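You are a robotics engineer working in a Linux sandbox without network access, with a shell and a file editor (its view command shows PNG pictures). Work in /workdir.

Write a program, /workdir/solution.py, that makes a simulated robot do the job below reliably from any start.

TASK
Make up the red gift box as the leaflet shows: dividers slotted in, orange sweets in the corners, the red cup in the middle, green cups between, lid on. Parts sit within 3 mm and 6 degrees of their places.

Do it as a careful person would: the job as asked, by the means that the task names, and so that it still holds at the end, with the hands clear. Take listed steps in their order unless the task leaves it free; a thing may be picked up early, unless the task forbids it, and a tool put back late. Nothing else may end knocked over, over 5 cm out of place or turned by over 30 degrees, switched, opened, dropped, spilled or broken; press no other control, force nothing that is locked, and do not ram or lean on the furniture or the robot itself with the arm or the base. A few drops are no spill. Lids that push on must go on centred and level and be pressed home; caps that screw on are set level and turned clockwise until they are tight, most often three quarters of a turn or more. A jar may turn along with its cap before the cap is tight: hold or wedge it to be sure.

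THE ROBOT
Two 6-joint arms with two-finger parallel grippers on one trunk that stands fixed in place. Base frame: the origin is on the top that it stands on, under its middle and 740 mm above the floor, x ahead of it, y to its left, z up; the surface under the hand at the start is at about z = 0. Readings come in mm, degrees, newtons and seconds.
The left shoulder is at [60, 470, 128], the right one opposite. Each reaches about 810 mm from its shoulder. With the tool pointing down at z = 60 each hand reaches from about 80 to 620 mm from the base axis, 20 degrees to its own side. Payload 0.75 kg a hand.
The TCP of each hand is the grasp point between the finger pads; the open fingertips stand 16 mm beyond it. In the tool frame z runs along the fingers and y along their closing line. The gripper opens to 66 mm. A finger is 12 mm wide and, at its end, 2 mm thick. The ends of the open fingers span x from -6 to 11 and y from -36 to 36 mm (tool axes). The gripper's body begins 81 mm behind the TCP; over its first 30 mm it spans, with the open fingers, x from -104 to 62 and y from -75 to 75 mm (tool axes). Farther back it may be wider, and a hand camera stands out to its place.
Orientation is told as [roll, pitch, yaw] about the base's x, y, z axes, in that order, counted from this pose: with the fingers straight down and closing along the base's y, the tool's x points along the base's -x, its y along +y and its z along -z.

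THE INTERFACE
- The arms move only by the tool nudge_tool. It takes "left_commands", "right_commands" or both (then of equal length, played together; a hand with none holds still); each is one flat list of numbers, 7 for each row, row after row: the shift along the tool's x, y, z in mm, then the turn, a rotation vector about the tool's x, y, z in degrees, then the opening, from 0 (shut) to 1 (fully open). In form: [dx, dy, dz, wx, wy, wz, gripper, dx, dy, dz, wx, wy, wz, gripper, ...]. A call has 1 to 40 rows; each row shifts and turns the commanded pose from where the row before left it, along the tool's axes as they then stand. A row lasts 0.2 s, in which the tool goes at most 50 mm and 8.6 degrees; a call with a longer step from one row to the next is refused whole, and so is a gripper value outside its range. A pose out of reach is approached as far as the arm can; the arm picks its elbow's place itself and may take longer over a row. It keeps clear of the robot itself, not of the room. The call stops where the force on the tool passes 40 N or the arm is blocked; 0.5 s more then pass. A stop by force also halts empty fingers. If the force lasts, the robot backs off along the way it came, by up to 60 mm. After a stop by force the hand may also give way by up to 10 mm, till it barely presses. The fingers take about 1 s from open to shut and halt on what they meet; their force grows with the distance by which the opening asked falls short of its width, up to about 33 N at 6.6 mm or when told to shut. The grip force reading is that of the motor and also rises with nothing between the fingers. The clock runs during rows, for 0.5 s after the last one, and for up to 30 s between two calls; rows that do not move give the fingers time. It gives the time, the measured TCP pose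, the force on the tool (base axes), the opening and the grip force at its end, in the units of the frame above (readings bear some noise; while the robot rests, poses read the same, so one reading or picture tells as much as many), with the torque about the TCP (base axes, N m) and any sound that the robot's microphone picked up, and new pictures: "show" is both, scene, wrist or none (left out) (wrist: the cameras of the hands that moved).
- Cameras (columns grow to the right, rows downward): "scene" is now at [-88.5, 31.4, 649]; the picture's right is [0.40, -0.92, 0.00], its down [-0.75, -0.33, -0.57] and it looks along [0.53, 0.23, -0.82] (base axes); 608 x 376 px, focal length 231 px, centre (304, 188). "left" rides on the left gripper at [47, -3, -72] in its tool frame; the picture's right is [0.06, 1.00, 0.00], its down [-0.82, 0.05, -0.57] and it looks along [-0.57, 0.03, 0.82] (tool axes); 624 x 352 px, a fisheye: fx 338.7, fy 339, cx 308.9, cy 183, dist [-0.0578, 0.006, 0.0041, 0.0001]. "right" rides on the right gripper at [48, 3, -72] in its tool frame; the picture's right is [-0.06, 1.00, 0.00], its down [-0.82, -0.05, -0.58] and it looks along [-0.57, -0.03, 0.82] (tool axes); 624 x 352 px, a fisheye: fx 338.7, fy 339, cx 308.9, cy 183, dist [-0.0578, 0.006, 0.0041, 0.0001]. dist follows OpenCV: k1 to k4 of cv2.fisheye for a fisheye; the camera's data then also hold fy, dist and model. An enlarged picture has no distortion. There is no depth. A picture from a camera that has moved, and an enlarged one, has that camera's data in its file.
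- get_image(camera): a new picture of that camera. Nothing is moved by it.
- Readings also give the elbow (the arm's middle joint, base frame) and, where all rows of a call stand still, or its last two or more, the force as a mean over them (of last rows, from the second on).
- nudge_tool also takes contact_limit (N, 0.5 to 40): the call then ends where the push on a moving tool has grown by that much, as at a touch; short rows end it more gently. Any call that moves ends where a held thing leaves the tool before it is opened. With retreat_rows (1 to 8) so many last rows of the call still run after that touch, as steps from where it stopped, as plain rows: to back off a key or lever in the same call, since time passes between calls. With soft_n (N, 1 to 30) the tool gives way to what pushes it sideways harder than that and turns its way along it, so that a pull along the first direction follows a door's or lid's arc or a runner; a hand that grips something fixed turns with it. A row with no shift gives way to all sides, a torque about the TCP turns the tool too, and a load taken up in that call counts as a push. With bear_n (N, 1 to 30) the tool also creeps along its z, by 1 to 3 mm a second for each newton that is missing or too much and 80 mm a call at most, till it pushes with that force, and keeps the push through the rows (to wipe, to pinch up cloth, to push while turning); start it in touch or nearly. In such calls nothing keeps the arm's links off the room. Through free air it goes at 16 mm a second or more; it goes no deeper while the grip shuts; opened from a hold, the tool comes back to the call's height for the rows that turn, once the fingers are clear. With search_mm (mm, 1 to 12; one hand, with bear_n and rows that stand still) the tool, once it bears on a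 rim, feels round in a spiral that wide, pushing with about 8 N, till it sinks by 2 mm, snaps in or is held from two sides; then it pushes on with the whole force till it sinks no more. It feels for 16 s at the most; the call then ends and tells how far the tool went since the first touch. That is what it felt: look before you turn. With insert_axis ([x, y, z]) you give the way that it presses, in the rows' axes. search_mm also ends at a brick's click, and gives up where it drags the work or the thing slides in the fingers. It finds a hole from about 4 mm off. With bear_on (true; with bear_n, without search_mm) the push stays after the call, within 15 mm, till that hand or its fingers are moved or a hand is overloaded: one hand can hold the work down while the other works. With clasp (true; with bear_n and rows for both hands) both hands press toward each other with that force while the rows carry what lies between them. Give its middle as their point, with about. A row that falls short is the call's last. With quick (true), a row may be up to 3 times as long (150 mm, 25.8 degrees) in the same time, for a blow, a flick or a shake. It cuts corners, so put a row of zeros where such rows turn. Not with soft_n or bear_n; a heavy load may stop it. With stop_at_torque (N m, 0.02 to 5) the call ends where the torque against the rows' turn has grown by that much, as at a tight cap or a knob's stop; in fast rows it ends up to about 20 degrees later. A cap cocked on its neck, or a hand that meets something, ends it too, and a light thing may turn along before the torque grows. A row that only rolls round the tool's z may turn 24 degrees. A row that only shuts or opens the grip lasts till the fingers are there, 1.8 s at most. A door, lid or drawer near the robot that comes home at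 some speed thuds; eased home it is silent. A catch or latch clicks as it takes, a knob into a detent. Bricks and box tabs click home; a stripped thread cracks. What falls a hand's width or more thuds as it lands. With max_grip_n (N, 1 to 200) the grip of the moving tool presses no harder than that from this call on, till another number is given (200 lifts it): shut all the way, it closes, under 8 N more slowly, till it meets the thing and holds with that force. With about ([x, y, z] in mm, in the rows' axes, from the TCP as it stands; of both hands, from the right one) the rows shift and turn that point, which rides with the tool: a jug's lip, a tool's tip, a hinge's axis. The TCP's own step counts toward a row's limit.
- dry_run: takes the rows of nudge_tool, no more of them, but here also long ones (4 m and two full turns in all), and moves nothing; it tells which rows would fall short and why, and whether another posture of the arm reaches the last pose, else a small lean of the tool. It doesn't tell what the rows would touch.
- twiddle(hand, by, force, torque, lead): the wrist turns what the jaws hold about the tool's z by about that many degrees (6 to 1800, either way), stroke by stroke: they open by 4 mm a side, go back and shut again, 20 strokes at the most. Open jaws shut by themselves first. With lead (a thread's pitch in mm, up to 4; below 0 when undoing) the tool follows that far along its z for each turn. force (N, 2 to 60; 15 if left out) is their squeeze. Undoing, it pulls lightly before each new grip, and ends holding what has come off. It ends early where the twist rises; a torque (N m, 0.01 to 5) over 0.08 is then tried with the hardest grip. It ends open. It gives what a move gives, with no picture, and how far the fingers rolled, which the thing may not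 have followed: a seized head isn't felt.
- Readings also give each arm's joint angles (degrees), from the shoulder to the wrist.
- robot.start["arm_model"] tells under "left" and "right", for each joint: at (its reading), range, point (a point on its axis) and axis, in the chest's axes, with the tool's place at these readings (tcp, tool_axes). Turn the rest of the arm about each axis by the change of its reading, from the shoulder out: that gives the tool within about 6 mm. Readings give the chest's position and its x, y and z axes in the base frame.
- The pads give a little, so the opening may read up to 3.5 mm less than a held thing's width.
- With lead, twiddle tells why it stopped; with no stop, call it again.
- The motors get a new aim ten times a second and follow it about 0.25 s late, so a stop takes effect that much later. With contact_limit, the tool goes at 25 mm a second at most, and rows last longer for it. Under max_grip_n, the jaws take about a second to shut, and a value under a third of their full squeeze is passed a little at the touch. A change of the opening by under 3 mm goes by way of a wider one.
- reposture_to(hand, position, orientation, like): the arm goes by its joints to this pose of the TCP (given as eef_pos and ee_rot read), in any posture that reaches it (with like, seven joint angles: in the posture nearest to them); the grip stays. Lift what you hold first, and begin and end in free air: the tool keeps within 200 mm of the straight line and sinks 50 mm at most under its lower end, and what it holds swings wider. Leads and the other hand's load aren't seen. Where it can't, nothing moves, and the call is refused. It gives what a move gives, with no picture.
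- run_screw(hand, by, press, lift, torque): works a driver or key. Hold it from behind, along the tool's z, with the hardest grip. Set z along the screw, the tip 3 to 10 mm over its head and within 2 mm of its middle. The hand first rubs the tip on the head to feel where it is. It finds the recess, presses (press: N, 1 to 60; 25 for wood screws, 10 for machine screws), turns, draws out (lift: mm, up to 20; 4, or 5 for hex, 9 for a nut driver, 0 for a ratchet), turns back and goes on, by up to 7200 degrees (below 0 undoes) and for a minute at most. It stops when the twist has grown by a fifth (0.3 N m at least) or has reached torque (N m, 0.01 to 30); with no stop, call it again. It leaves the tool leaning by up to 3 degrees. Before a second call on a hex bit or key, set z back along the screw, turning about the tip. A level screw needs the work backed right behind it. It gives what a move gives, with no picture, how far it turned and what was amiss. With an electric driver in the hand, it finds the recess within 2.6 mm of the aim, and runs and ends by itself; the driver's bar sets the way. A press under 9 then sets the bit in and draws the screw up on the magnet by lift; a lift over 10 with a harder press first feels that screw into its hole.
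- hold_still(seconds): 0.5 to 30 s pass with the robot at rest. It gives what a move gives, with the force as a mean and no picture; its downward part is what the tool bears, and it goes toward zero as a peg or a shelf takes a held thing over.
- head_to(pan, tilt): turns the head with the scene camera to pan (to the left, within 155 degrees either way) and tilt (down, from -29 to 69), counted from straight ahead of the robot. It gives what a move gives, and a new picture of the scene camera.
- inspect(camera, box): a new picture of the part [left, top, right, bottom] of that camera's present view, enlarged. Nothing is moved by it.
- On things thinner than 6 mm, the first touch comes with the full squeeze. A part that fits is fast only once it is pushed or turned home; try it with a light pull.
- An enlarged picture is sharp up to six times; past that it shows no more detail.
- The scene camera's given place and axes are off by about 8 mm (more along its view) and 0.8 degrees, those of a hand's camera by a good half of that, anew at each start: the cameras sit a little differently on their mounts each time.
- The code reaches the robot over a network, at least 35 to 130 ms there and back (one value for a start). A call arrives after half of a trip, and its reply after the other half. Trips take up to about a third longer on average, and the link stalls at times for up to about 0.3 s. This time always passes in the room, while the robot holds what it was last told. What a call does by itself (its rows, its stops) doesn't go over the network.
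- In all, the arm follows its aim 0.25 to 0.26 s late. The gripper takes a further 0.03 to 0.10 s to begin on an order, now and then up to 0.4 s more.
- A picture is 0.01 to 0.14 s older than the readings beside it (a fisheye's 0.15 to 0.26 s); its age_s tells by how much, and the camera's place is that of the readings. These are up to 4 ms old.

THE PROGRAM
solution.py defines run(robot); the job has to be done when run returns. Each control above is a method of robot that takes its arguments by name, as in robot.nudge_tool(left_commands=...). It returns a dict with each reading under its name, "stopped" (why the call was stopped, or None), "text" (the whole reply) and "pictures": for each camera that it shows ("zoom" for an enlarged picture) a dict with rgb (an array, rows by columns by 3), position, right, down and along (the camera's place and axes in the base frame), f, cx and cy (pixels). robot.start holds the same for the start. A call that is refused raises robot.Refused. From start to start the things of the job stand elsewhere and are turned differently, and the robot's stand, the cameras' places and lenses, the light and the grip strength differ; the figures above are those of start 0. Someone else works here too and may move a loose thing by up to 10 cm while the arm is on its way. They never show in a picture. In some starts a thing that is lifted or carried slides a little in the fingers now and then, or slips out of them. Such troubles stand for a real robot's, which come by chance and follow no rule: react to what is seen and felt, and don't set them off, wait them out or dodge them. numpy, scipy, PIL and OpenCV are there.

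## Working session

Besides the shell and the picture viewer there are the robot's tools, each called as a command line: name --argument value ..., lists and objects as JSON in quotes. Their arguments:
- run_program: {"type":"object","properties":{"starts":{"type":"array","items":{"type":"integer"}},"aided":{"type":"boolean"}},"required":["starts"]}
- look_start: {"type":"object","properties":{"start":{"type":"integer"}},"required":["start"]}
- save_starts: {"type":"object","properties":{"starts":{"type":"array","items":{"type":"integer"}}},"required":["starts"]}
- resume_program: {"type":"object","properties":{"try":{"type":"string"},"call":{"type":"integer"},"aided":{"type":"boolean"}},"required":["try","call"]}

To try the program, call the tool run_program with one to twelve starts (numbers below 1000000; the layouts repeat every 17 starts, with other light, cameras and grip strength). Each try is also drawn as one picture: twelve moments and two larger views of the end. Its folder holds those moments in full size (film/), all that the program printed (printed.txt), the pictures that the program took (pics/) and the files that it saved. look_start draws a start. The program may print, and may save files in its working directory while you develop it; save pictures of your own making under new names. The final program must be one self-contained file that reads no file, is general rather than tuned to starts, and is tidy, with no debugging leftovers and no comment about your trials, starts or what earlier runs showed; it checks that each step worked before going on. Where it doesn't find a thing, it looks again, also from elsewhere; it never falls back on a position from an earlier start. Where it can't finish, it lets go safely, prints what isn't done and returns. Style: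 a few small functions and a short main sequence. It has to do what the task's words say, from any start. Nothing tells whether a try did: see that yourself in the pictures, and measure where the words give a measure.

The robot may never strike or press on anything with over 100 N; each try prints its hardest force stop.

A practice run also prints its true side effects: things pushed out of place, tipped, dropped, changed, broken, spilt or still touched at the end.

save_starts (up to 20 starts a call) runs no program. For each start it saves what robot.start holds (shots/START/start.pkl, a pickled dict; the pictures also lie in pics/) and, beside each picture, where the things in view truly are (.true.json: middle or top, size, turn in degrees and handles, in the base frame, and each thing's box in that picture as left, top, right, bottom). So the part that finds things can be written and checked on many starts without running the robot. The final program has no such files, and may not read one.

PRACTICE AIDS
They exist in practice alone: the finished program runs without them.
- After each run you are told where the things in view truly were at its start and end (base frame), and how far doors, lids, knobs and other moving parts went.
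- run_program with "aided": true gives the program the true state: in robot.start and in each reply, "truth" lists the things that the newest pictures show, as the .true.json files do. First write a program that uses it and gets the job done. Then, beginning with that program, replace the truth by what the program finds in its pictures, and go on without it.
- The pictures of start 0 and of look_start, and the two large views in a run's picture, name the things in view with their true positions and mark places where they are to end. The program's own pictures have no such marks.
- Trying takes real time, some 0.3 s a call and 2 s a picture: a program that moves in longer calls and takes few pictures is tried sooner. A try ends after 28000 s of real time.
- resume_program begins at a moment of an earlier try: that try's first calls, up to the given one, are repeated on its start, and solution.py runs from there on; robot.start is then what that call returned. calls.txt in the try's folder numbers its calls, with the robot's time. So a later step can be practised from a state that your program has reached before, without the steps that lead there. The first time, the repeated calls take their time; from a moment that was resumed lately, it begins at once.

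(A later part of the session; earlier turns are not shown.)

```bash
cd /workdir && ls && cat build.sh && wc -l src/*.py && cat src/p1_geometry.py src/p3_arm.py
```

```text
build.sh
dev
pics
runs
shots
solution.py
src
start0
#!/bin/bash
# usage: build.sh [extra files...]  (dev build: sources + extras); no extras = final build
cd /workdir; cat src/p*.py "$@" > solution.py && python3 - <<'P'
import ast, builtins, symtable
src=open('solution.py').read(); g={}; exec(compile(src,'solution.py','exec'),g)
def walk(t):
    for s in t.get_symbols():
        if t.get_name()!="top" and s.is_global() and s.is_referenced() and s.get_name() not in g and not hasattr(builtins,s.get_name()): print('UNDEFINED',s.get_name(),'in',t.get_name())
    for c in t.get_children(): walk(c)
walk(symtable.symtable(src,'s','exec')); print('built',src.count('\n'),'lines')
P
date
   96 src/p1_geometry.py
  494 src/p2_vision.py
  239 src/p3_arm.py
  130 src/p4_bench.py
  118 src/p5_dividers.py
  351 src/p6_sweets.py
   72 src/p7_lid.py
   38 src/p8_main.py
 1538 total
"""Make up the festival gift box in the leaflet's order: dividers, red cup, green cups, orange sweets, lid.

Things are located by fitting their outlines to the edges in the pictures. The box's rim is the common
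reference that ties the scene camera and both hands together. Lengths are in mm and angles in degrees;
a pose is a 4 x 4 matrix.
"""
from collections import namedtuple
from itertools import product

import cv2
import numpy as np
from numpy.linalg import inv, norm
from scipy.optimize import differential_evolution, least_squares
from scipy.spatial.transform import Rotation

BOX_HALF, LINING_HALF, RIM_Z, FLOOR_Z = 96.0, 87.15, 52.0, 6.0
GROOVE, GROOVE_MOUTH, CELL_PITCH = 29.5, 3.9, 59.0
DIVIDER_HALF = np.array([90.0, 1.5, 14.0])
RACK_Z = 22.0
LID_TOP_Z, LID_RIB, WINDOW_HALF = 11.0, 6.0, 70.0
CUP_RADIUS, CUP_FOOT_RADIUS, CUP_RIM_Z = 20.2, 17.0, 26.7
BALL_RADIUS, BALL_Z, FOIL_RADIUS, FOIL_Z = 19.2, 20.0, 20.05, 15.0
SWEET_MIDDLE = 18.0
LEAFLET_HALF, LEAFLET_LEAN = 210.0, 28.0
FULL_GAP = 66.0
WOOD_COLOUR = np.array([1.0, 0.79, 0.55])


class Trouble(Exception):
    """A step did not work out."""


# ---------------------------------------------------------------- geometry

def pose(place=(0, 0, 0), yaw=0.0, pitch=0.0, roll=0.0):
    result = np.eye(4)
    result[:3, :3] = Rotation.from_euler("ZYX", [yaw, pitch, roll], degrees=True).as_matrix()
    result[:3, 3] = place
    return result


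def twist(six):
    """The pose made of a shift and a rotation vector."""
    result = np.eye(4)
    result[:3, :3] = cv2.Rodrigues(np.radians(six[3:]))[0]
    result[:3, 3] = six[:3]
    return result


def untwist(frame):
    return np.r_[frame[:3, 3], Rotation.from_matrix(frame[:3, :3]).as_rotvec(degrees=True)]


def carry(frame, points):
    return np.asarray(points, float) @ frame[:3, :3].T + frame[:3, 3]


def raised(frame, height):
    return pose((0, 0, height)) @ frame


def backed_off(hand, height):
    """The hand drawn back as straight up as it can go without a shift along the fingers' closing line."""
    return pose(height * unit((0, 0, 1) - hand[2, 1] * hand[:3, 1])) @ hand


def distance(first, second):
    return norm((first - second)[:3, 3])


def yaw_of(frame):
    return np.degrees(np.arctan2(frame[1, 0], frame[0, 0]))


def wrap(angle, period=360.0):
    return (angle + period / 2) % period - period / 2


def unit(vectors):
    return vectors / (norm(vectors, axis=-1, keepdims=True) + 1e-9)


def ramp(values, zero, one):
    return np.clip((values - zero) / (one - zero), 0, 1)


def grid(*axes):
    return np.stack(np.meshgrid(*axes, indexing="ij"), -1).astype(float)


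def search(score, bounds):
    """The highest score within plus or minus these bounds, and where it is."""
    best = differential_evolution(lambda trial: -score(trial), np.outer(bounds, (-1, 1)), strategy="rand1bin",
                                  maxiter=70, popsize=12, mutation=(0.3, 0.8), recombination=0.9, polish=False)
    return -best.fun, best.x


# ---------------------------------------------------------------- arms
# A hand's frame lies between the fingertips: z runs back up the fingers, y along their closing line and
# x away from the camera. With the fingers straight down and no yaw it is parallel to the base frame.

TIPS_IN_TOOL = pose((3, 0, 16), pitch=180)
SINKING_LEAD = np.array([0, -0.05, -0.3, 0, 0, 0])
RISING_LEAD = np.array([0, -1.5, -0.9, 0, 0, 0])
TRAVEL_Z = 110.0


class Arm:
    """One arm, driven in joint space so that its joints' friction and its readings' errors can be offset."""

    def __init__(self, robot, side, readings):
        self.robot, self.side, self.readings = robot, side, readings
        model = robot.start["arm_model"][side]
        chain = np.array([model["point"][1], model["point"][3], model["point"][5], model["tcp"]])
        self.shoulder = chain[0] + robot.start["chest position"]
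        self.upper, self.fore, self.palm = norm(np.diff(chain, axis=0), axis=1)
        self.errors, self.sightings = np.zeros(9), []
        self.limits = np.delete(model["range"], 2, axis=0).T
        self.opening, self.lead = FULL_GAP, SINKING_LEAD
        self.held = self.rest = None
        self.lens, self.gains = View(robot.start["pictures"][side]), white_balance(robot.start["pictures"][side])
        self.mount = inv(self.hand) @ self.lens.frame
        self.restart()

    def forward(self, joints):
        elbow = pose(self.shoulder, *joints[:2]) @ pose((self.upper, 0, 0), 0, *joints[2:4])
        return elbow @ pose((self.fore, 0, 0), 0, *joints[4:]) @ pose((self.palm, 0, 0), pitch=90)

    def inverse(self, tool):
        wrist = carry(tool, (0, 0, -self.palm)) - self.shoulder
        bend = np.arccos(min(1, (wrist @ wrist - self.upper ** 2 - self.fore ** 2) / (2 * self.upper * self.fore)))
        lift = np.arcsin(unit(wrist)[2]) + np.arctan2(np.sin(bend), self.upper / self.fore + np.cos(bend))
        arm = np.degrees([np.arctan2(wrist[1], wrist[0]), -lift, bend])
        turn = inv(pose(yaw=arm[0], pitch=arm[1] + arm[2])) @ tool @ pose(pitch=-90)
        return np.r_[arm, Rotation.from_matrix(turn[:3, :3]).as_euler("XYX", degrees=True)]

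    def hand_at(self, joints, errors):
        return pose(errors[6:]) @ self.forward(joints + errors[:6]) @ TIPS_IN_TOOL

    def joints_for(self, hand):
        return self.inverse(pose(-self.errors[6:]) @ hand @ inv(TIPS_IN_TOOL)) - self.errors[:6]

    def reaches(self, *hands):
        """Whether these poses keep all joints off their ends, and the elbow and the wrist bent."""
        joints = np.array([self.joints_for(hand) for hand in hands])
        return ((joints > self.limits[0] + 4) & (joints < self.limits[1] - 4)).all() and joints[:, 2::2].min() > 22

    @property
    def joints(self):
        tool = pose(self.readings[self.side + "_eef_pos"], *self.readings[self.side + "_ee_rot"][::-1])
        return self.inverse(tool @ pose(pitch=180))

    @property
    def gap(self):
        return self.readings[self.side + "_finger_gap"]

    @property
    def hand(self):
        return self.hand_at(self.joints, self.errors)

    @property
    def load(self):
        """The pose of the thing in the fingers."""
        return self.hand @ self.held

    def restart(self):
        """Give the arm an absolute aim where it stands, from which the relative rows can be counted."""
        self.aim = self.joints + SINKING_LEAD
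        tool = self.forward(self.aim) @ pose(pitch=180)
        angles = Rotation.from_matrix(tool[:3, :3]).as_euler("xyz", degrees=True)
        self.readings.update(self.robot.reposture_to(
            hand=self.side, position=tool[:3, 3].tolist(), orientation=angles.tolist(),
            like=list(self.readings[self.side + "_joint angles"])))

    def play(self, path, **options):
        """Command these joint angles, one row each."""
        tools = [self.forward(joints) for joints in [self.aim, *path]]
        rows = [[*untwist(inv(a) @ b), self.opening / FULL_GAP] for a, b in zip(tools, tools[1:])]
        for first in range(0, len(rows), 40):
            commands = {self.side + "_commands": np.ravel(rows[first:first + 40]).tolist()}
            reply = self.robot.nudge_tool(**commands, **options)
            self.readings.update(reply)
            if "left the tool" in reply["text"]:
                self.held = None
            if reply["stopped"] or "out of reach" in reply["text"]:
                self.restart()
                raise Trouble(reply["stopped"] or "the hand fell short of its aim")
        self.aim = path[-1]

    def line(self, *hands, step=12.0):
        """Move the hand through these poses along straight lines."""
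        path = []
        for start, end in zip([self.hand, *hands], hands):
            change = untwist(inv(start) @ end)
            count = int(max(norm(change[:3]) / step, norm(change[3:]) / 3)) + 1
            path += [self.joints_for(start @ twist(change * (row + 1) / count)) for row in range(count)]
        self.play(path + self.lead)

    def slide(self, height, lead, step):
        heights = np.linspace(0, height, int(abs(height) / step) + 2)[1:]
        self.play([lead + self.joints_for(raised(self.hand, rise)) for rise in heights])

    def lift(self, height):
        self.slide(height, np.where(RISING_LEAD, RISING_LEAD, self.aim - self.joints), 8)

    def sink(self, depth):
        self.slide(-depth, self.aim - self.joints, 4)

    def is_at(self, hand, within):
        miss = carry(pose(yaw=-yaw_of(hand)), (self.hand - hand)[:3, 3])
        return (abs(miss) < within).all() and abs(untwist(inv(hand) @ self.hand)[3:]).max() < 0.5 * within[1]

    def hop(self, joints):
        """A rise of shoulder and elbow, with the wrist turned so that the fingertips go straight up."""
        def change(wrist):
            return np.r_[0, -2.5, -1.2, wrist, 0]

        def drift(wrist):
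            return (self.hand_at(joints + change(wrist), self.errors) - self.hand_at(joints, self.errors))[:2, 3]

        return change(least_squares(drift, (0, 2)).x)

    def settle(self, hand, within):
        """Bring the hand there. Friction is only even while it sinks, so each correction begins with a hop."""
        self.line(hand, step=8)
        goal = self.joints_for(hand)
        for _ in range(8):
            if self.is_at(hand, within):
                return
            self.play(goal + self.lead + np.outer((1, 1, 0.5, 0), self.hop(goal)))
            self.lead = (self.lead + 0.5 * (goal - self.joints)).clip(-1.3, 0.7)

    def swing(self, hand):
        """Go there by the joints. The wrist rolls at the end of the way that is farther from the worktop's edges."""
        goal, path = self.joints_for(hand) + SINKING_LEAD, [self.aim]
        roll_first = abs(self.hand[0, 3] - 270) < abs(hand[0, 3] - 270)
        extra = np.r_[np.zeros(5), (goal - self.aim)[5] - (goal - self.aim)[5].clip(-45, 45)]
        for joints in (self.aim + extra if roll_first else goal - extra, goal):
            tools = [self.forward(between) for between in np.linspace(path[-1], joints, 9)]
            steps = np.array([untwist(inv(a) @ b) for a, b in zip(tools, tools[1:])])
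            count = int(8 * max(norm(steps[:, :3], axis=1).max() / 35, norm(steps[:, 3:], axis=1).max() / 8)) + 1
            path += list(np.linspace(path[-1], joints, count + 1)[1:])
        self.lead = SINKING_LEAD
        self.play(path[1:] + [goal])

    def rise(self):
        if self.hand[2, 3] < TRAVEL_Z - 12:
            self.lift(TRAVEL_Z - self.hand[2, 3])

    def go(self, hand):
        """Rise clear of the work, cross over and come down to this pose."""
        self.rise()
        self.swing(raised(hand, max(0, TRAVEL_Z - hand[2, 3])))
        if hand[2, 3] < TRAVEL_Z:
            self.line(hand, hand)

    def park(self):
        """Get out of the scene camera's and the other arm's way."""
        home = pose((300, self.shoulder[1] * 1.05, 230))
        if distance(self.hand, home) > 50:
            self.go(pose((260, self.shoulder[1] * 0.5, 200), yaw=-np.sign(self.shoulder[1]) * 45))
            self.swing(home)
            self.restart()

    def grip(self, opening, force=200):
        self.opening = opening
        self.play([self.aim] * 3, max_grip_n=force)

    def take(self, thing, widths, force=200):
        """Shut the fingers on the thing at this pose, and tell whether they halt between these widths."""
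        self.grip(0, force)
        if widths[0] < self.gap < widths[1]:
            self.held, self.rest = inv(self.hand) @ thing, self.hand
        return self.held is not None

    def let_go(self, margin=12):
        """Open by this much, draw back and open fully."""
        self.held = None
        self.grip(min(self.gap + margin, FULL_GAP))
        self.lift(50)
        self.grip(FULL_GAP)

    def put_back(self):
        """Set a held thing down where it is known to rest safely."""
        if self.held is not None:
            self.go(raised(self.rest, 30))
            self.settle(self.rest, (1, 1, 2))
            self.let_go()

    def view(self, point=None, radius=0.0):
        """A picture from the hand's camera, enlarged round a point if one is given."""
        if point is None:
            picture = self.robot.get_image(camera=self.side)["pictures"][self.side]
        else:
            whole = self.lens
            whole.frame = self.hand @ self.mount
            middle = whole.pixels(point)
            half = min(radius * whole.focal[0] / norm(point - whole.frame[:3, 3]), whole.size[1] / 2)
            middle = middle.clip(half, whole.size - half)
            box = [int(value) for value in (*(middle - half), *(middle + half))]
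            picture = self.robot.inspect(camera=self.side, box=box)["pictures"]["zoom"]
        return View(picture, self.gains, self.hand @ self.mount, (self.hand, self.gap))

    def look_round(self):
        """Pictures of this arm's half of the worktop from several places."""
        side, back, views = np.sign(self.shoulder[1]), self.hand, []
        for x, y, yaw in ((370, 270, 0), (190, 240, 0), (170, 270, -90)):
            self.go(pose((x, side * y, 220), side * yaw, 20))
            views.append(self.view())
        self.go(back)
        return views

    def find_fingers(self):
        """Work out where the camera sits from how it sees the open fingers."""
        view = self.view()
        view.fingers = None
        guesses = [self.hand @ pose((0.4 * depth, 0, -depth)) for depth in (-8, 0, 8)]
        found = best_fit([view], FINGERS, guesses, (8, 8, 8, 0.3, 0.3, 0.3), 40)
        if found.share > 0.75:
            self.mount = inv(found.frame) @ view.frame

    def learn(self, hand):
        """Refit the joints' and the shoulder's errors to all sightings so far, this true hand pose among them."""
        if self.sightings and distance(hand, self.hand) > 20:
            raise Trouble("the box is no longer where it was")
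        self.sightings.append((self.joints, inv(hand)))
        weights = np.r_[np.full(len(self.sightings) - 1, len(self.sightings) ** -0.5), 3]

        def misses(errors):
            off = [weight * untwist(seen @ self.hand_at(joints, errors)) / (2, 2, 2, 0.5, 0.5, 0.5)
                   for weight, (joints, seen) in zip(weights, self.sightings)]
            return np.concatenate([*off, errors / (1.5, 1.5, 2, 3, 3, 3, 6, 6, 3)])

        self.errors = least_squares(misses, self.errors).x
```

```bash
cd /workdir && cat src/p6_sweets.py src/p8_main.py
```

```text
# ---------------------------------------------------------------- sweets

LEAN = 22.0
SWEET_FORCE = 10
SWEET_CLEARANCE = 60.0
WIDE = 56.0
UPRIGHT = (0.01, 0.01, 0.01)
FINGER_POINTS = np.array([(x * (5 + 0.3 * up), y * (3 + 0.5 * up), up)
                          for up in (0, 4, 8, 13, 20, 30, 40, 50, 60) for x in (-1, 1) for y in (-1, 1)])
BODY_EDGES = [(104, 35, 97), (65, 35, 97), (30, 75, 97), (0, 75, 82), (-30, 75, 97), (-62, 15, 82),
              (104, 35, 115), (104, 35, 135), (104, 35, 160), (0, 40, 240)]
BODY_POINTS = np.array([(x, y * half_width, z) for y in (-1, -0.5, 0, 0.5, 1) for x, half_width, z in BODY_EDGES])

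FILLING_ORDER = [(RED_CUP, 0, 0), (GREEN_CUP, 1, 0), (GREEN_CUP, 0, 1), (GREEN_CUP, 0, -1), (GREEN_CUP, -1, 0),
                 (LADDU, 1, 1), (LADDU, 1, -1), (LADDU, -1, 1), (LADDU, -1, -1)]

Grasp = namedtuple("Grasp", "score arm sweet hold", defaults=[-np.inf, None, None, None])


def sweet_hold(kind, yaw, lean):
    """The hand's pose on a sweet that stands at the origin."""
    if kind is LADDU:
        return pose((0, 0, 19.5), yaw, lean) @ pose((-2, 0, 0))
    return pose((0, 0, 23), yaw, lean)


def loose_sweets(bench, views):
    """The kind and pose of each sweet that stands outside the box, but for places where grasps have failed twice."""
    for frame in likely_places(views, ANY_SWEET, 2, 45):
        view = central_view(views, frame[:3, 3])
        kind = kind_of_sweet(view, frame)
        if kind and bench.is_outside(frame[:3, 3]):
            found = fit([view], kind, frame, (8, 8, 1, *UPRIGHT), 10)
            outlined = found.share > (0.48 if kind is LADDU else 0.3)
            if outlined and stands_upright(view, kind, found) and bench.failures_at(found.frame) < 2:
                yield kind, found.frame


def free_spots(views):
    """Bare places on the worktop between the robot and the box."""
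    for spot in grid(range(90, 200, 25), range(-180, 151, 30), [0]).reshape(-1, 3):
        view = central_view(views, spot)
        if view.shows(spot) and view.part(wood, spot, 35) > 0.985:
            yield pose(spot)


def take_stock(bench, views):
    bench.first_views = bench.first_views or views
    bench.sweets = list(loose_sweets(bench, views))
    bench.sweets += [(kind, bench.box @ cell_at(x, y)) for (x, y), kind in bench.placed.items()]
    bench.spots = list(free_spots(views))
    bench.tall = [place for place in tall_things(views) if bench.is_outside(place)
                  and all(distance(pose(place), sweet) > 40 for _, sweet in bench.sweets)]


def cell_at(x, y):
    return pose((x * CELL_PITCH, y * CELL_PITCH, FLOOR_Z))


def cell_under(bench, sweet):
    return cell_at(*np.round(middle_of(inv(bench.box) @ sweet)[:2] / CELL_PITCH).clip(-1, 1))


def room_at_box(bench, points, sweet):
    """How near these points come to the box or, for a sweet inside it, to its walls and the dividers round its cell."""
    local = carry(inv(bench.box), points)
    across, height = abs(local[:, :2]).max(1), local[:, 2]
    if bench.is_outside(middle_of(sweet)):
        return np.maximum(across - BOX_HALF, height - RIM_Z).min()
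    in_cell = abs(local[:, :2] - cell_under(bench, sweet)[:2, 3]).max(1)
    return min(np.maximum(LINING_HALF - across, height - RIM_Z).min(),
               np.maximum(GROOVE - DIVIDER_HALF[1] - in_cell, height - FLOOR_Z - 2 * DIVIDER_HALF[2]).min())


def room_at_leaflet(bench, hand):
    """How far the hand's body stays in front of the leaflet's plane, less a margin. Other leaflets stand in it too."""
    return -carry(inv(bench.leaflet @ pose(pitch=LEAFLET_LEAN)) @ hand, BODY_POINTS)[:, 0].max() - 10


def room_for(bench, hand, sweet, opening):
    """How near the hand comes to the worktop, the box, the leaflet, the robot itself, tall things and other sweets."""
    points = carry(hand, np.vstack([FINGER_POINTS + np.sign(FINGER_POINTS) * (0, opening / 2, 0), BODY_POINTS]))
    posts = np.array([(0, 0, 45, 700), *((*arm.shoulder[:2], 115, 200) for arm in bench.arms),
                      *((*place[:2], 18, 118) for place in bench.tall),
                      *((*other[:2, 3], 23, 42) for _, other in bench.sweets if other is not sweet)])[:, None]
    to_posts = np.maximum(norm(points[:, :2] - posts[..., :2], axis=2) - posts[..., 2], points[:, 2] - posts[..., 3])
    return min(to_posts.min(), room_at_box(bench, points, sweet), room_at_leaflet(bench, hand), points[:, 2].min())


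def grasp_score(bench, arm, hand, sweet, opening):
    """The room round the hand, less marks for being out beyond the work and for being like a grasp that failed."""
    if not arm.reaches(hand, raised(hand, TRAVEL_Z - 20)):
        return -np.inf
    work = np.vstack([square(bench.box, BOX_HALF, 0), [(120, -300, 0), (120, 300, 0), (400, -250, 0)]])
    work = cv2.convexHull(work[:, :2].astype(np.float32))
    beyond = [max(0, -cv2.pointPolygonTest(work, point[:2].tolist(), True)) for point in carry(hand, BODY_POINTS)]
    repeats = sum(norm(untwist(inv(hand) @ failure)) < 40 for failure in bench.failures)
    marks = 0.1 * np.mean(beyond) + 0.01 * abs(arm.joints_for(hand)[5]) + 6 * repeats
    return min(room_for(bench, hand, sweet, opening), 14) - marks


def best_grasp(bench, arms, kind, sweets, lean):
    holds = [sweet_hold(kind, yaw, lean) for yaw in range(0, 360, 15)]
    grasps = [Grasp(grasp_score(bench, arm, sweet @ hold, sweet, WIDE), arm, sweet, hold)
              for arm, sweet, hold in product(arms, sweets, holds)]
    return max([Grasp(), *grasps], key=lambda grasp: grasp.score)


def best_relay(bench, takers, kind, sweets):
    """A score, and the grasps with which a hand picks a sweet up and sets it down where a taker can grip it well."""
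    takes, best = [best_grasp(bench, takers, kind, [spot], LEAN) for spot in bench.spots], (-np.inf, None, None)
    for arm, lean in product(bench.arms, (-11, 0, 11, 22, 33, 44)):
        pick = best_grasp(bench, [arm], kind, sweets, lean)
        for take in takes:
            if min(pick.score, take.score) > best[0]:
                put = best_grasp(bench, [arm], kind, [take.sweet], lean)
                score = min(pick.score, put.score, take.score) + (put.score + take.score - 28 - abs(lean - LEAN)) / 10
                best = max(best, (score, pick, put), key=lambda relay: relay[0])
    return best


def grip_sweet(arm, sweet, hand, opening, narrowest=34.9):
    """Grip the sweet and tell whether the fingers have it at its widest part."""
    arm.grip(opening)
    arm.settle(backed_off(hand, 20), (1.5, 1.5, 4))
    arm.settle(hand, (1.2, 1.5, 1.2))
    if arm.take(sweet, (narrowest, 46), SWEET_FORCE):
        arm.held[1, 3] = 0
        return True
    arm.let_go(opening - arm.gap)
    return False


def take_sweet(bench, kind, grasp):
    _, arm, sweet, hold = grasp
    bench.failures.append(sweet @ hold)
    for lower in (0, 3):
        arm.go(raised(sweet @ hold, 38))
        sweet, share = fit([arm.view()], kind, sweet, (10, 10, 4, *UPRIGHT), 50)
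        if share < (0.55 if kind is LADDU else 0.45):
            raise Trouble(f"the {kind.name} does not stand where it was seen")
        if grip_sweet(arm, sweet, raised(sweet @ hold, -lower), WIDE):
            bench.failures.pop()
            bench.draw_in(arm, SWEET_CLEARANCE)
            return arm
    raise Trouble(f"the fingers missed the {kind.name}")


def set_down(kind, grasp):
    arm, hand = grasp.arm, grasp.sweet @ grasp.hold
    body = body_of(kind, arm.held)
    arm.go(raised(hand, 12 - carry(hand, body)[:, 2].min()))
    arm.sink(carry(arm.hand, body)[:, 2].min() + 1)
    arm.let_go()


def fallen_sweet(bench, kind, views):
    """The pose of what looks most like a sweet of this kind that was not there at first and is not accounted for."""
    def is_unknown(frame):
        return all(norm(middle_of(frame) - middle_of(sweet)) > 30 for _, sweet in bench.sweets)

    before, best, top = dict(zip(views, bench.first_views)), None, 0.15
    changed = ANY_SWEET._replace(colour=lambda view: ramp(abs(view.rgb - before[view].rgb).max(2), 10, 40))
    cells = [bench.box @ cell_at(x, y) for _, x, y in FILLING_ORDER]
    for frame in filter(is_unknown, [*cells, *likely_places(views, changed, 4, 8 + 2 * len(bench.placed))]):
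        view = central_view(views, frame[:3, 3])
        sweet, share = fit_tipped([view], kind, frame, (18, 18, 4), 180)
        gain = share - max(0.1, likeness(before[view], kind, frame)(sweet))
        gain -= 0.05 * bench.failures_at(pose(middle_of(sweet)))
        if gain > top and is_unknown(sweet):
            best, top = sweet, gain
    return best


def tipped_grasp(bench, arm, kind, sweet):
    """A grasp on a fallen sweet and its opening: with room, square on, deep, and fit for turning it upright."""
    def weigh(yaw, pitch, roll, depth):
        turn = pose(middle_of(sweet), yaw, pitch, roll)
        body = body_of(kind, inv(turn) @ sweet)
        touched = [body[across > across.max() - 1] for across in (body[:, 1], -body[:, 1])]
        first, second = (spot.mean(0) for spot in touched)
        hand = turn @ pose((*(first + second)[:2] / 2, min(spot[:, 2].max() for spot in touched) - 4 - depth))
        opening = np.ptp(body[:, 1]) + 3
        score = grasp_score(bench, arm, hand, sweet, opening)
        to_turn = np.degrees(np.arccos(hand[:3, 2] @ sweet[:3, 2]))
        marks = 0.3 * norm((first - second)[::2]) + 0.1 * max(0, to_turn - 50) + 6 * abs(hand[:3, 1] @ sweet[:3, 2])
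        score += 2 * min(0, room_for(bench, hand, sweet, opening)) + 0.6 * depth - 0.05 * abs(roll) - marks
        return Grasp(max(score, -100), arm, sweet, inv(sweet) @ hand), opening

    return weigh(*search(lambda trial: weigh(*trial)[0].score, (180, 50, 30, 7))[1])


def views_round(bench, arm, sweet, yaw):
    """Close pictures of a sweet: the scene camera's, then this hand's from both sides and from this direction."""
    views = [bench.view(square(pose(middle_of(sweet)), 55, 0))]
    for turn in (-90, 90, 0):
        for lean in (LEAN, 0, -LEAN):
            post = pose(middle_of(sweet), yaw + turn, lean) @ pose((-35, 0, 95))
            if arm.reaches(post) and room_for(bench, post, sweet, FULL_GAP) > 12:
                arm.go(post)
                bench.sight(arm)
                views.append(arm.view(middle_of(sweet), 55))
                break
    return views


def take_fallen(bench, kind, sweet):
    """Grip a fallen sweet. Tell with which arm, and the sweet's pose."""
    bench.failures.append(pose(middle_of(sweet)))
    _, arm, _, hold = max((tipped_grasp(bench, arm, kind, sweet)[0] for arm in bench.arms), key=lambda g: g.score)
    views = views_round(bench, arm, sweet, yaw_of(sweet @ hold))
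    sweet, share = fit_tipped(views, kind, raised(sweet, 15), (25, 25, 25), 180)
    (score, _, _, hold), opening = tipped_grasp(bench, arm, kind, sweet)
    if share < 0.25 or score < -60:
        raise Trouble(f"no fallen {kind.name} can be gripped there")
    opening += np.clip(room_for(bench, sweet @ hold, sweet, opening), 0, 12)
    arm.grip(opening)
    arm.go(backed_off(sweet @ hold, 28))
    seen = fit_tipped([*views, arm.view()], kind, sweet, (8, 8, 8), 5).frame
    if not grip_sweet(arm, seen, seen @ hold, opening, 27):
        bench.failures[-1] = sweet @ hold
        raise Trouble(f"the fingers missed the fallen {kind.name}")
    bench.failures.clear()
    return arm, sweet


def recover(bench, kind, sweet):
    """Draw a fallen sweet away from its cell's sides or else set it on a bare spot, turned toward upright."""
    arm, sweet = take_fallen(bench, kind, sweet)
    to_middle = middle_of(bench.box @ cell_under(bench, sweet)) - middle_of(sweet)
    if 5 < norm(to_middle[:2]) < 15 and abs(to_middle[2]) < 8:
        arm.settle(pose((*to_middle[:2], 3)) @ arm.hand, (1.5, 1.5, 2))
        return arm.let_go(6)
    lean = np.degrees(np.arctan2(-arm.held[0, 2], arm.held[2, 2]))
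    put = best_grasp(bench, [arm], kind, bench.spots, np.clip(lean, -50, 44))
    if put.arm is None:
        raise Trouble(f"there is no bare spot for the fallen {kind.name}")
    bench.draw_in(arm, SWEET_CLEARANCE)
    set_down(kind, put)


def fetch_sweet(bench, kind, takers):
    """Let a taker grip the handiest sweet of this kind and tell which, or else first put one where a taker can."""
    for number, views in enumerate(bench.surveys()):
        take_stock(bench, views)
        sweets = [frame for its_kind, frame in bench.sweets if its_kind is kind]
        if number == 0 and len(sweets) < sum(its_kind is kind for its_kind, _, _ in FILLING_ORDER):
            fallen = fallen_sweet(bench, kind, views)
            if fallen is not None:
                return recover(bench, kind, fallen)
        sweets = [frame for frame in sweets if bench.is_outside(frame[:3, 3])]
        direct = best_grasp(bench, takers, kind, sweets, LEAN)
        if sweets and direct.score < 6:
            score, pick, put = best_relay(bench, takers, kind, sweets)
            if score > direct.score + 6:
                take_sweet(bench, kind, pick)
                return set_down(kind, put)
        if direct.arm:
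            return take_sweet(bench, kind, direct)
    bench.failures.clear()
    raise Trouble(f"no {kind.name} is in sight and in reach")


def cell_hold(arm, kind, box, cell):
    """The hand's pose on a sweet in this cell: fingers on a diagonal, leaning away from the walls."""
    yaws = [yaw for yaw in (45, 135, 225, 315) if carry(pose(yaw=-yaw), cell[:3, 3])[0] <= -0.5 * norm(cell[:2, 3])]
    for skew in (0, 5, -5, 10, -10):
        holds = [sweet_hold(kind, yaw + skew, LEAN) for yaw in yaws]
        holds = [hold for hold in holds if arm.reaches(box @ cell @ hold, raised(box @ cell @ hold, TRAVEL_Z - 25))]
        if holds:
            return min(holds, key=lambda hold: abs(arm.joints_for(box @ cell @ hold)[5]))
    return None


def cell_opening(kind):
    return 42.5 if kind is LADDU else 45


def above_dividers(hand, box, kind):
    """The hand, raised so far that the opened fingers have room in a cell's corners."""
    return raised(hand, max(0, box[2, 3] + cell_opening(kind) - 14.5 - hand[2, 3]))


def see_box(bench, arm):
    """A picture from the hand's camera, and the box's pose as this hand sees it."""
    view, hand = arm.view(), arm.hand
    box, share = fit([view], DIVIDED_BOX, bench.box, (5, 5, 4, 0.7, 0.7, 1), 25)
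    if share < 0.4:
        raise Trouble("the hand does not see the box")
    arm.learn(bench.box @ inv(box) @ hand)
    view.frame = arm.hand @ arm.mount
    return view, arm.hand @ inv(hand) @ box


def offset_in_cell(view, kind, place):
    """How far from its place a sweet stands; infinite if no upright one shows there."""
    found = fit([view], kind, place, (4, 4, 1, *UPRIGHT), 25)
    if kind is LADDU:
        found = fit([view], LADDU_CASE, found.frame, (1, 1, 1, *UPRIGHT))
    return (inv(place) @ found.frame)[:2, 3] if stands_upright(view, kind, found) else np.inf


def lower_sweet(bench, arm, kind, cell, hold):
    view, box = see_box(bench, arm)
    sweet, share = fit([view], kind, arm.load, (4, 4, 3, *UPRIGHT), 25)
    if share < 0.3:
        raise Trouble(f"the {kind.name} does not sit upright in the fingers")
    hand = box @ cell @ hold
    hand[:3, 3] += (raised(box @ cell, 2) - hand @ inv(arm.hand) @ sweet)[:3, 3]
    hand = above_dividers(hand, box, kind)
    arm.settle(raised(hand, 30), (1.5, 1.5, 3))
    arm.settle(hand, (0.8, 1, 2))
    arm.let_go(max(4, cell_opening(kind) - arm.gap))


def set_in_cell(bench, arm, kind, cell):
    """Set a held sweet down in its cell, and reset it while it is a little off. Tell whether one ends in place."""
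    hold = cell_hold(arm, kind, bench.box, cell)
    arm.go(raised(bench.box @ cell @ hold, 58))
    for allowed in (2.3 if arm.held is None else 1.7, 1.7, 2, 2.3, 2.6):
        if arm.held is not None:
            lower_sweet(bench, arm, kind, cell, hold)
        view, box = see_box(bench, arm)
        off = offset_in_cell(view, kind, box @ cell)
        if not allowed < norm(off) < 6:
            return norm(off) <= allowed
        sweet = box @ cell @ pose((*off, 0))
        if grip_sweet(arm, sweet, above_dividers(sweet @ hold, box, kind), cell_opening(kind)):
            arm.lift(50)
    raise Trouble(f"the {kind.name} does not stay in the middle of its cell")


def put_sweet(bench, kind, x, y):
    """See to it that this cell holds its sweet, upright and in the middle."""
    cell = cell_at(x, y)
    bench.placed.pop((x, y), None)
    for _ in range(7):
        bench.clear_hands()
        filled = bench.box_view().part(fried, carry(bench.box @ cell, (0, 0, 28)), 9) > 0.45
        takers = [arm for arm in bench.arms if cell_hold(arm, kind, bench.box, cell) is not None]
        done = filled and any(set_in_cell(bench, arm, kind, cell) for arm in takers[:1])
        if not done:
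            bench.park()
            arm = fetch_sweet(bench, kind, takers)
            done = arm and set_in_cell(bench, arm, kind, cell)
        if done:
            bench.placed[x, y] = kind
            return
    raise Trouble(f"no hand can bring the {kind.name} to its cell")


# ---------------------------------------------------------------- the job

def steps():
    """What there is to do, in the leaflet's order: a name, a function and its arguments."""
    yield "finding the box", Bench.calibrate, ()
    for yaw, side in ((-90, -1), (-90, 1), (0, -1), (0, 1)):
        yield "divider", put_divider, (pose(yaw=yaw) @ pose((0, side * GROOVE, FLOOR_Z + DIVIDER_HALF[2])), yaw != 0)
    for kind, x, y in FILLING_ORDER:
        yield kind.name, put_sweet, (kind, x, y)
    for kind, x, y in FILLING_ORDER:
        yield f"last check of the {kind.name}", put_sweet, (kind, x, y)
    yield "lid", put_lid, ()


def attempt(bench, name, step, arguments):
    """Try a step until it works, clearing the view between the tries."""
    for _ in range(7):
        try:
            for arm in bench.arms:
                if arm.held is None and arm.opening < FULL_GAP:
                    arm.let_go(5)
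            step(bench, *arguments)
            return True
        except (Trouble, bench.robot.Refused) as trouble:
            print(f"{name}: {trouble}")
    return False


def run(robot):
    bench = Bench(robot)
    to_do = list(steps())
    while to_do and attempt(bench, *to_do[0]):
        del to_do[0]
    attempt(bench, "hands", Bench.clear_hands, ())
    if to_do:
        print("Not done:", ", ".join(name for name, _, _ in to_do))
```

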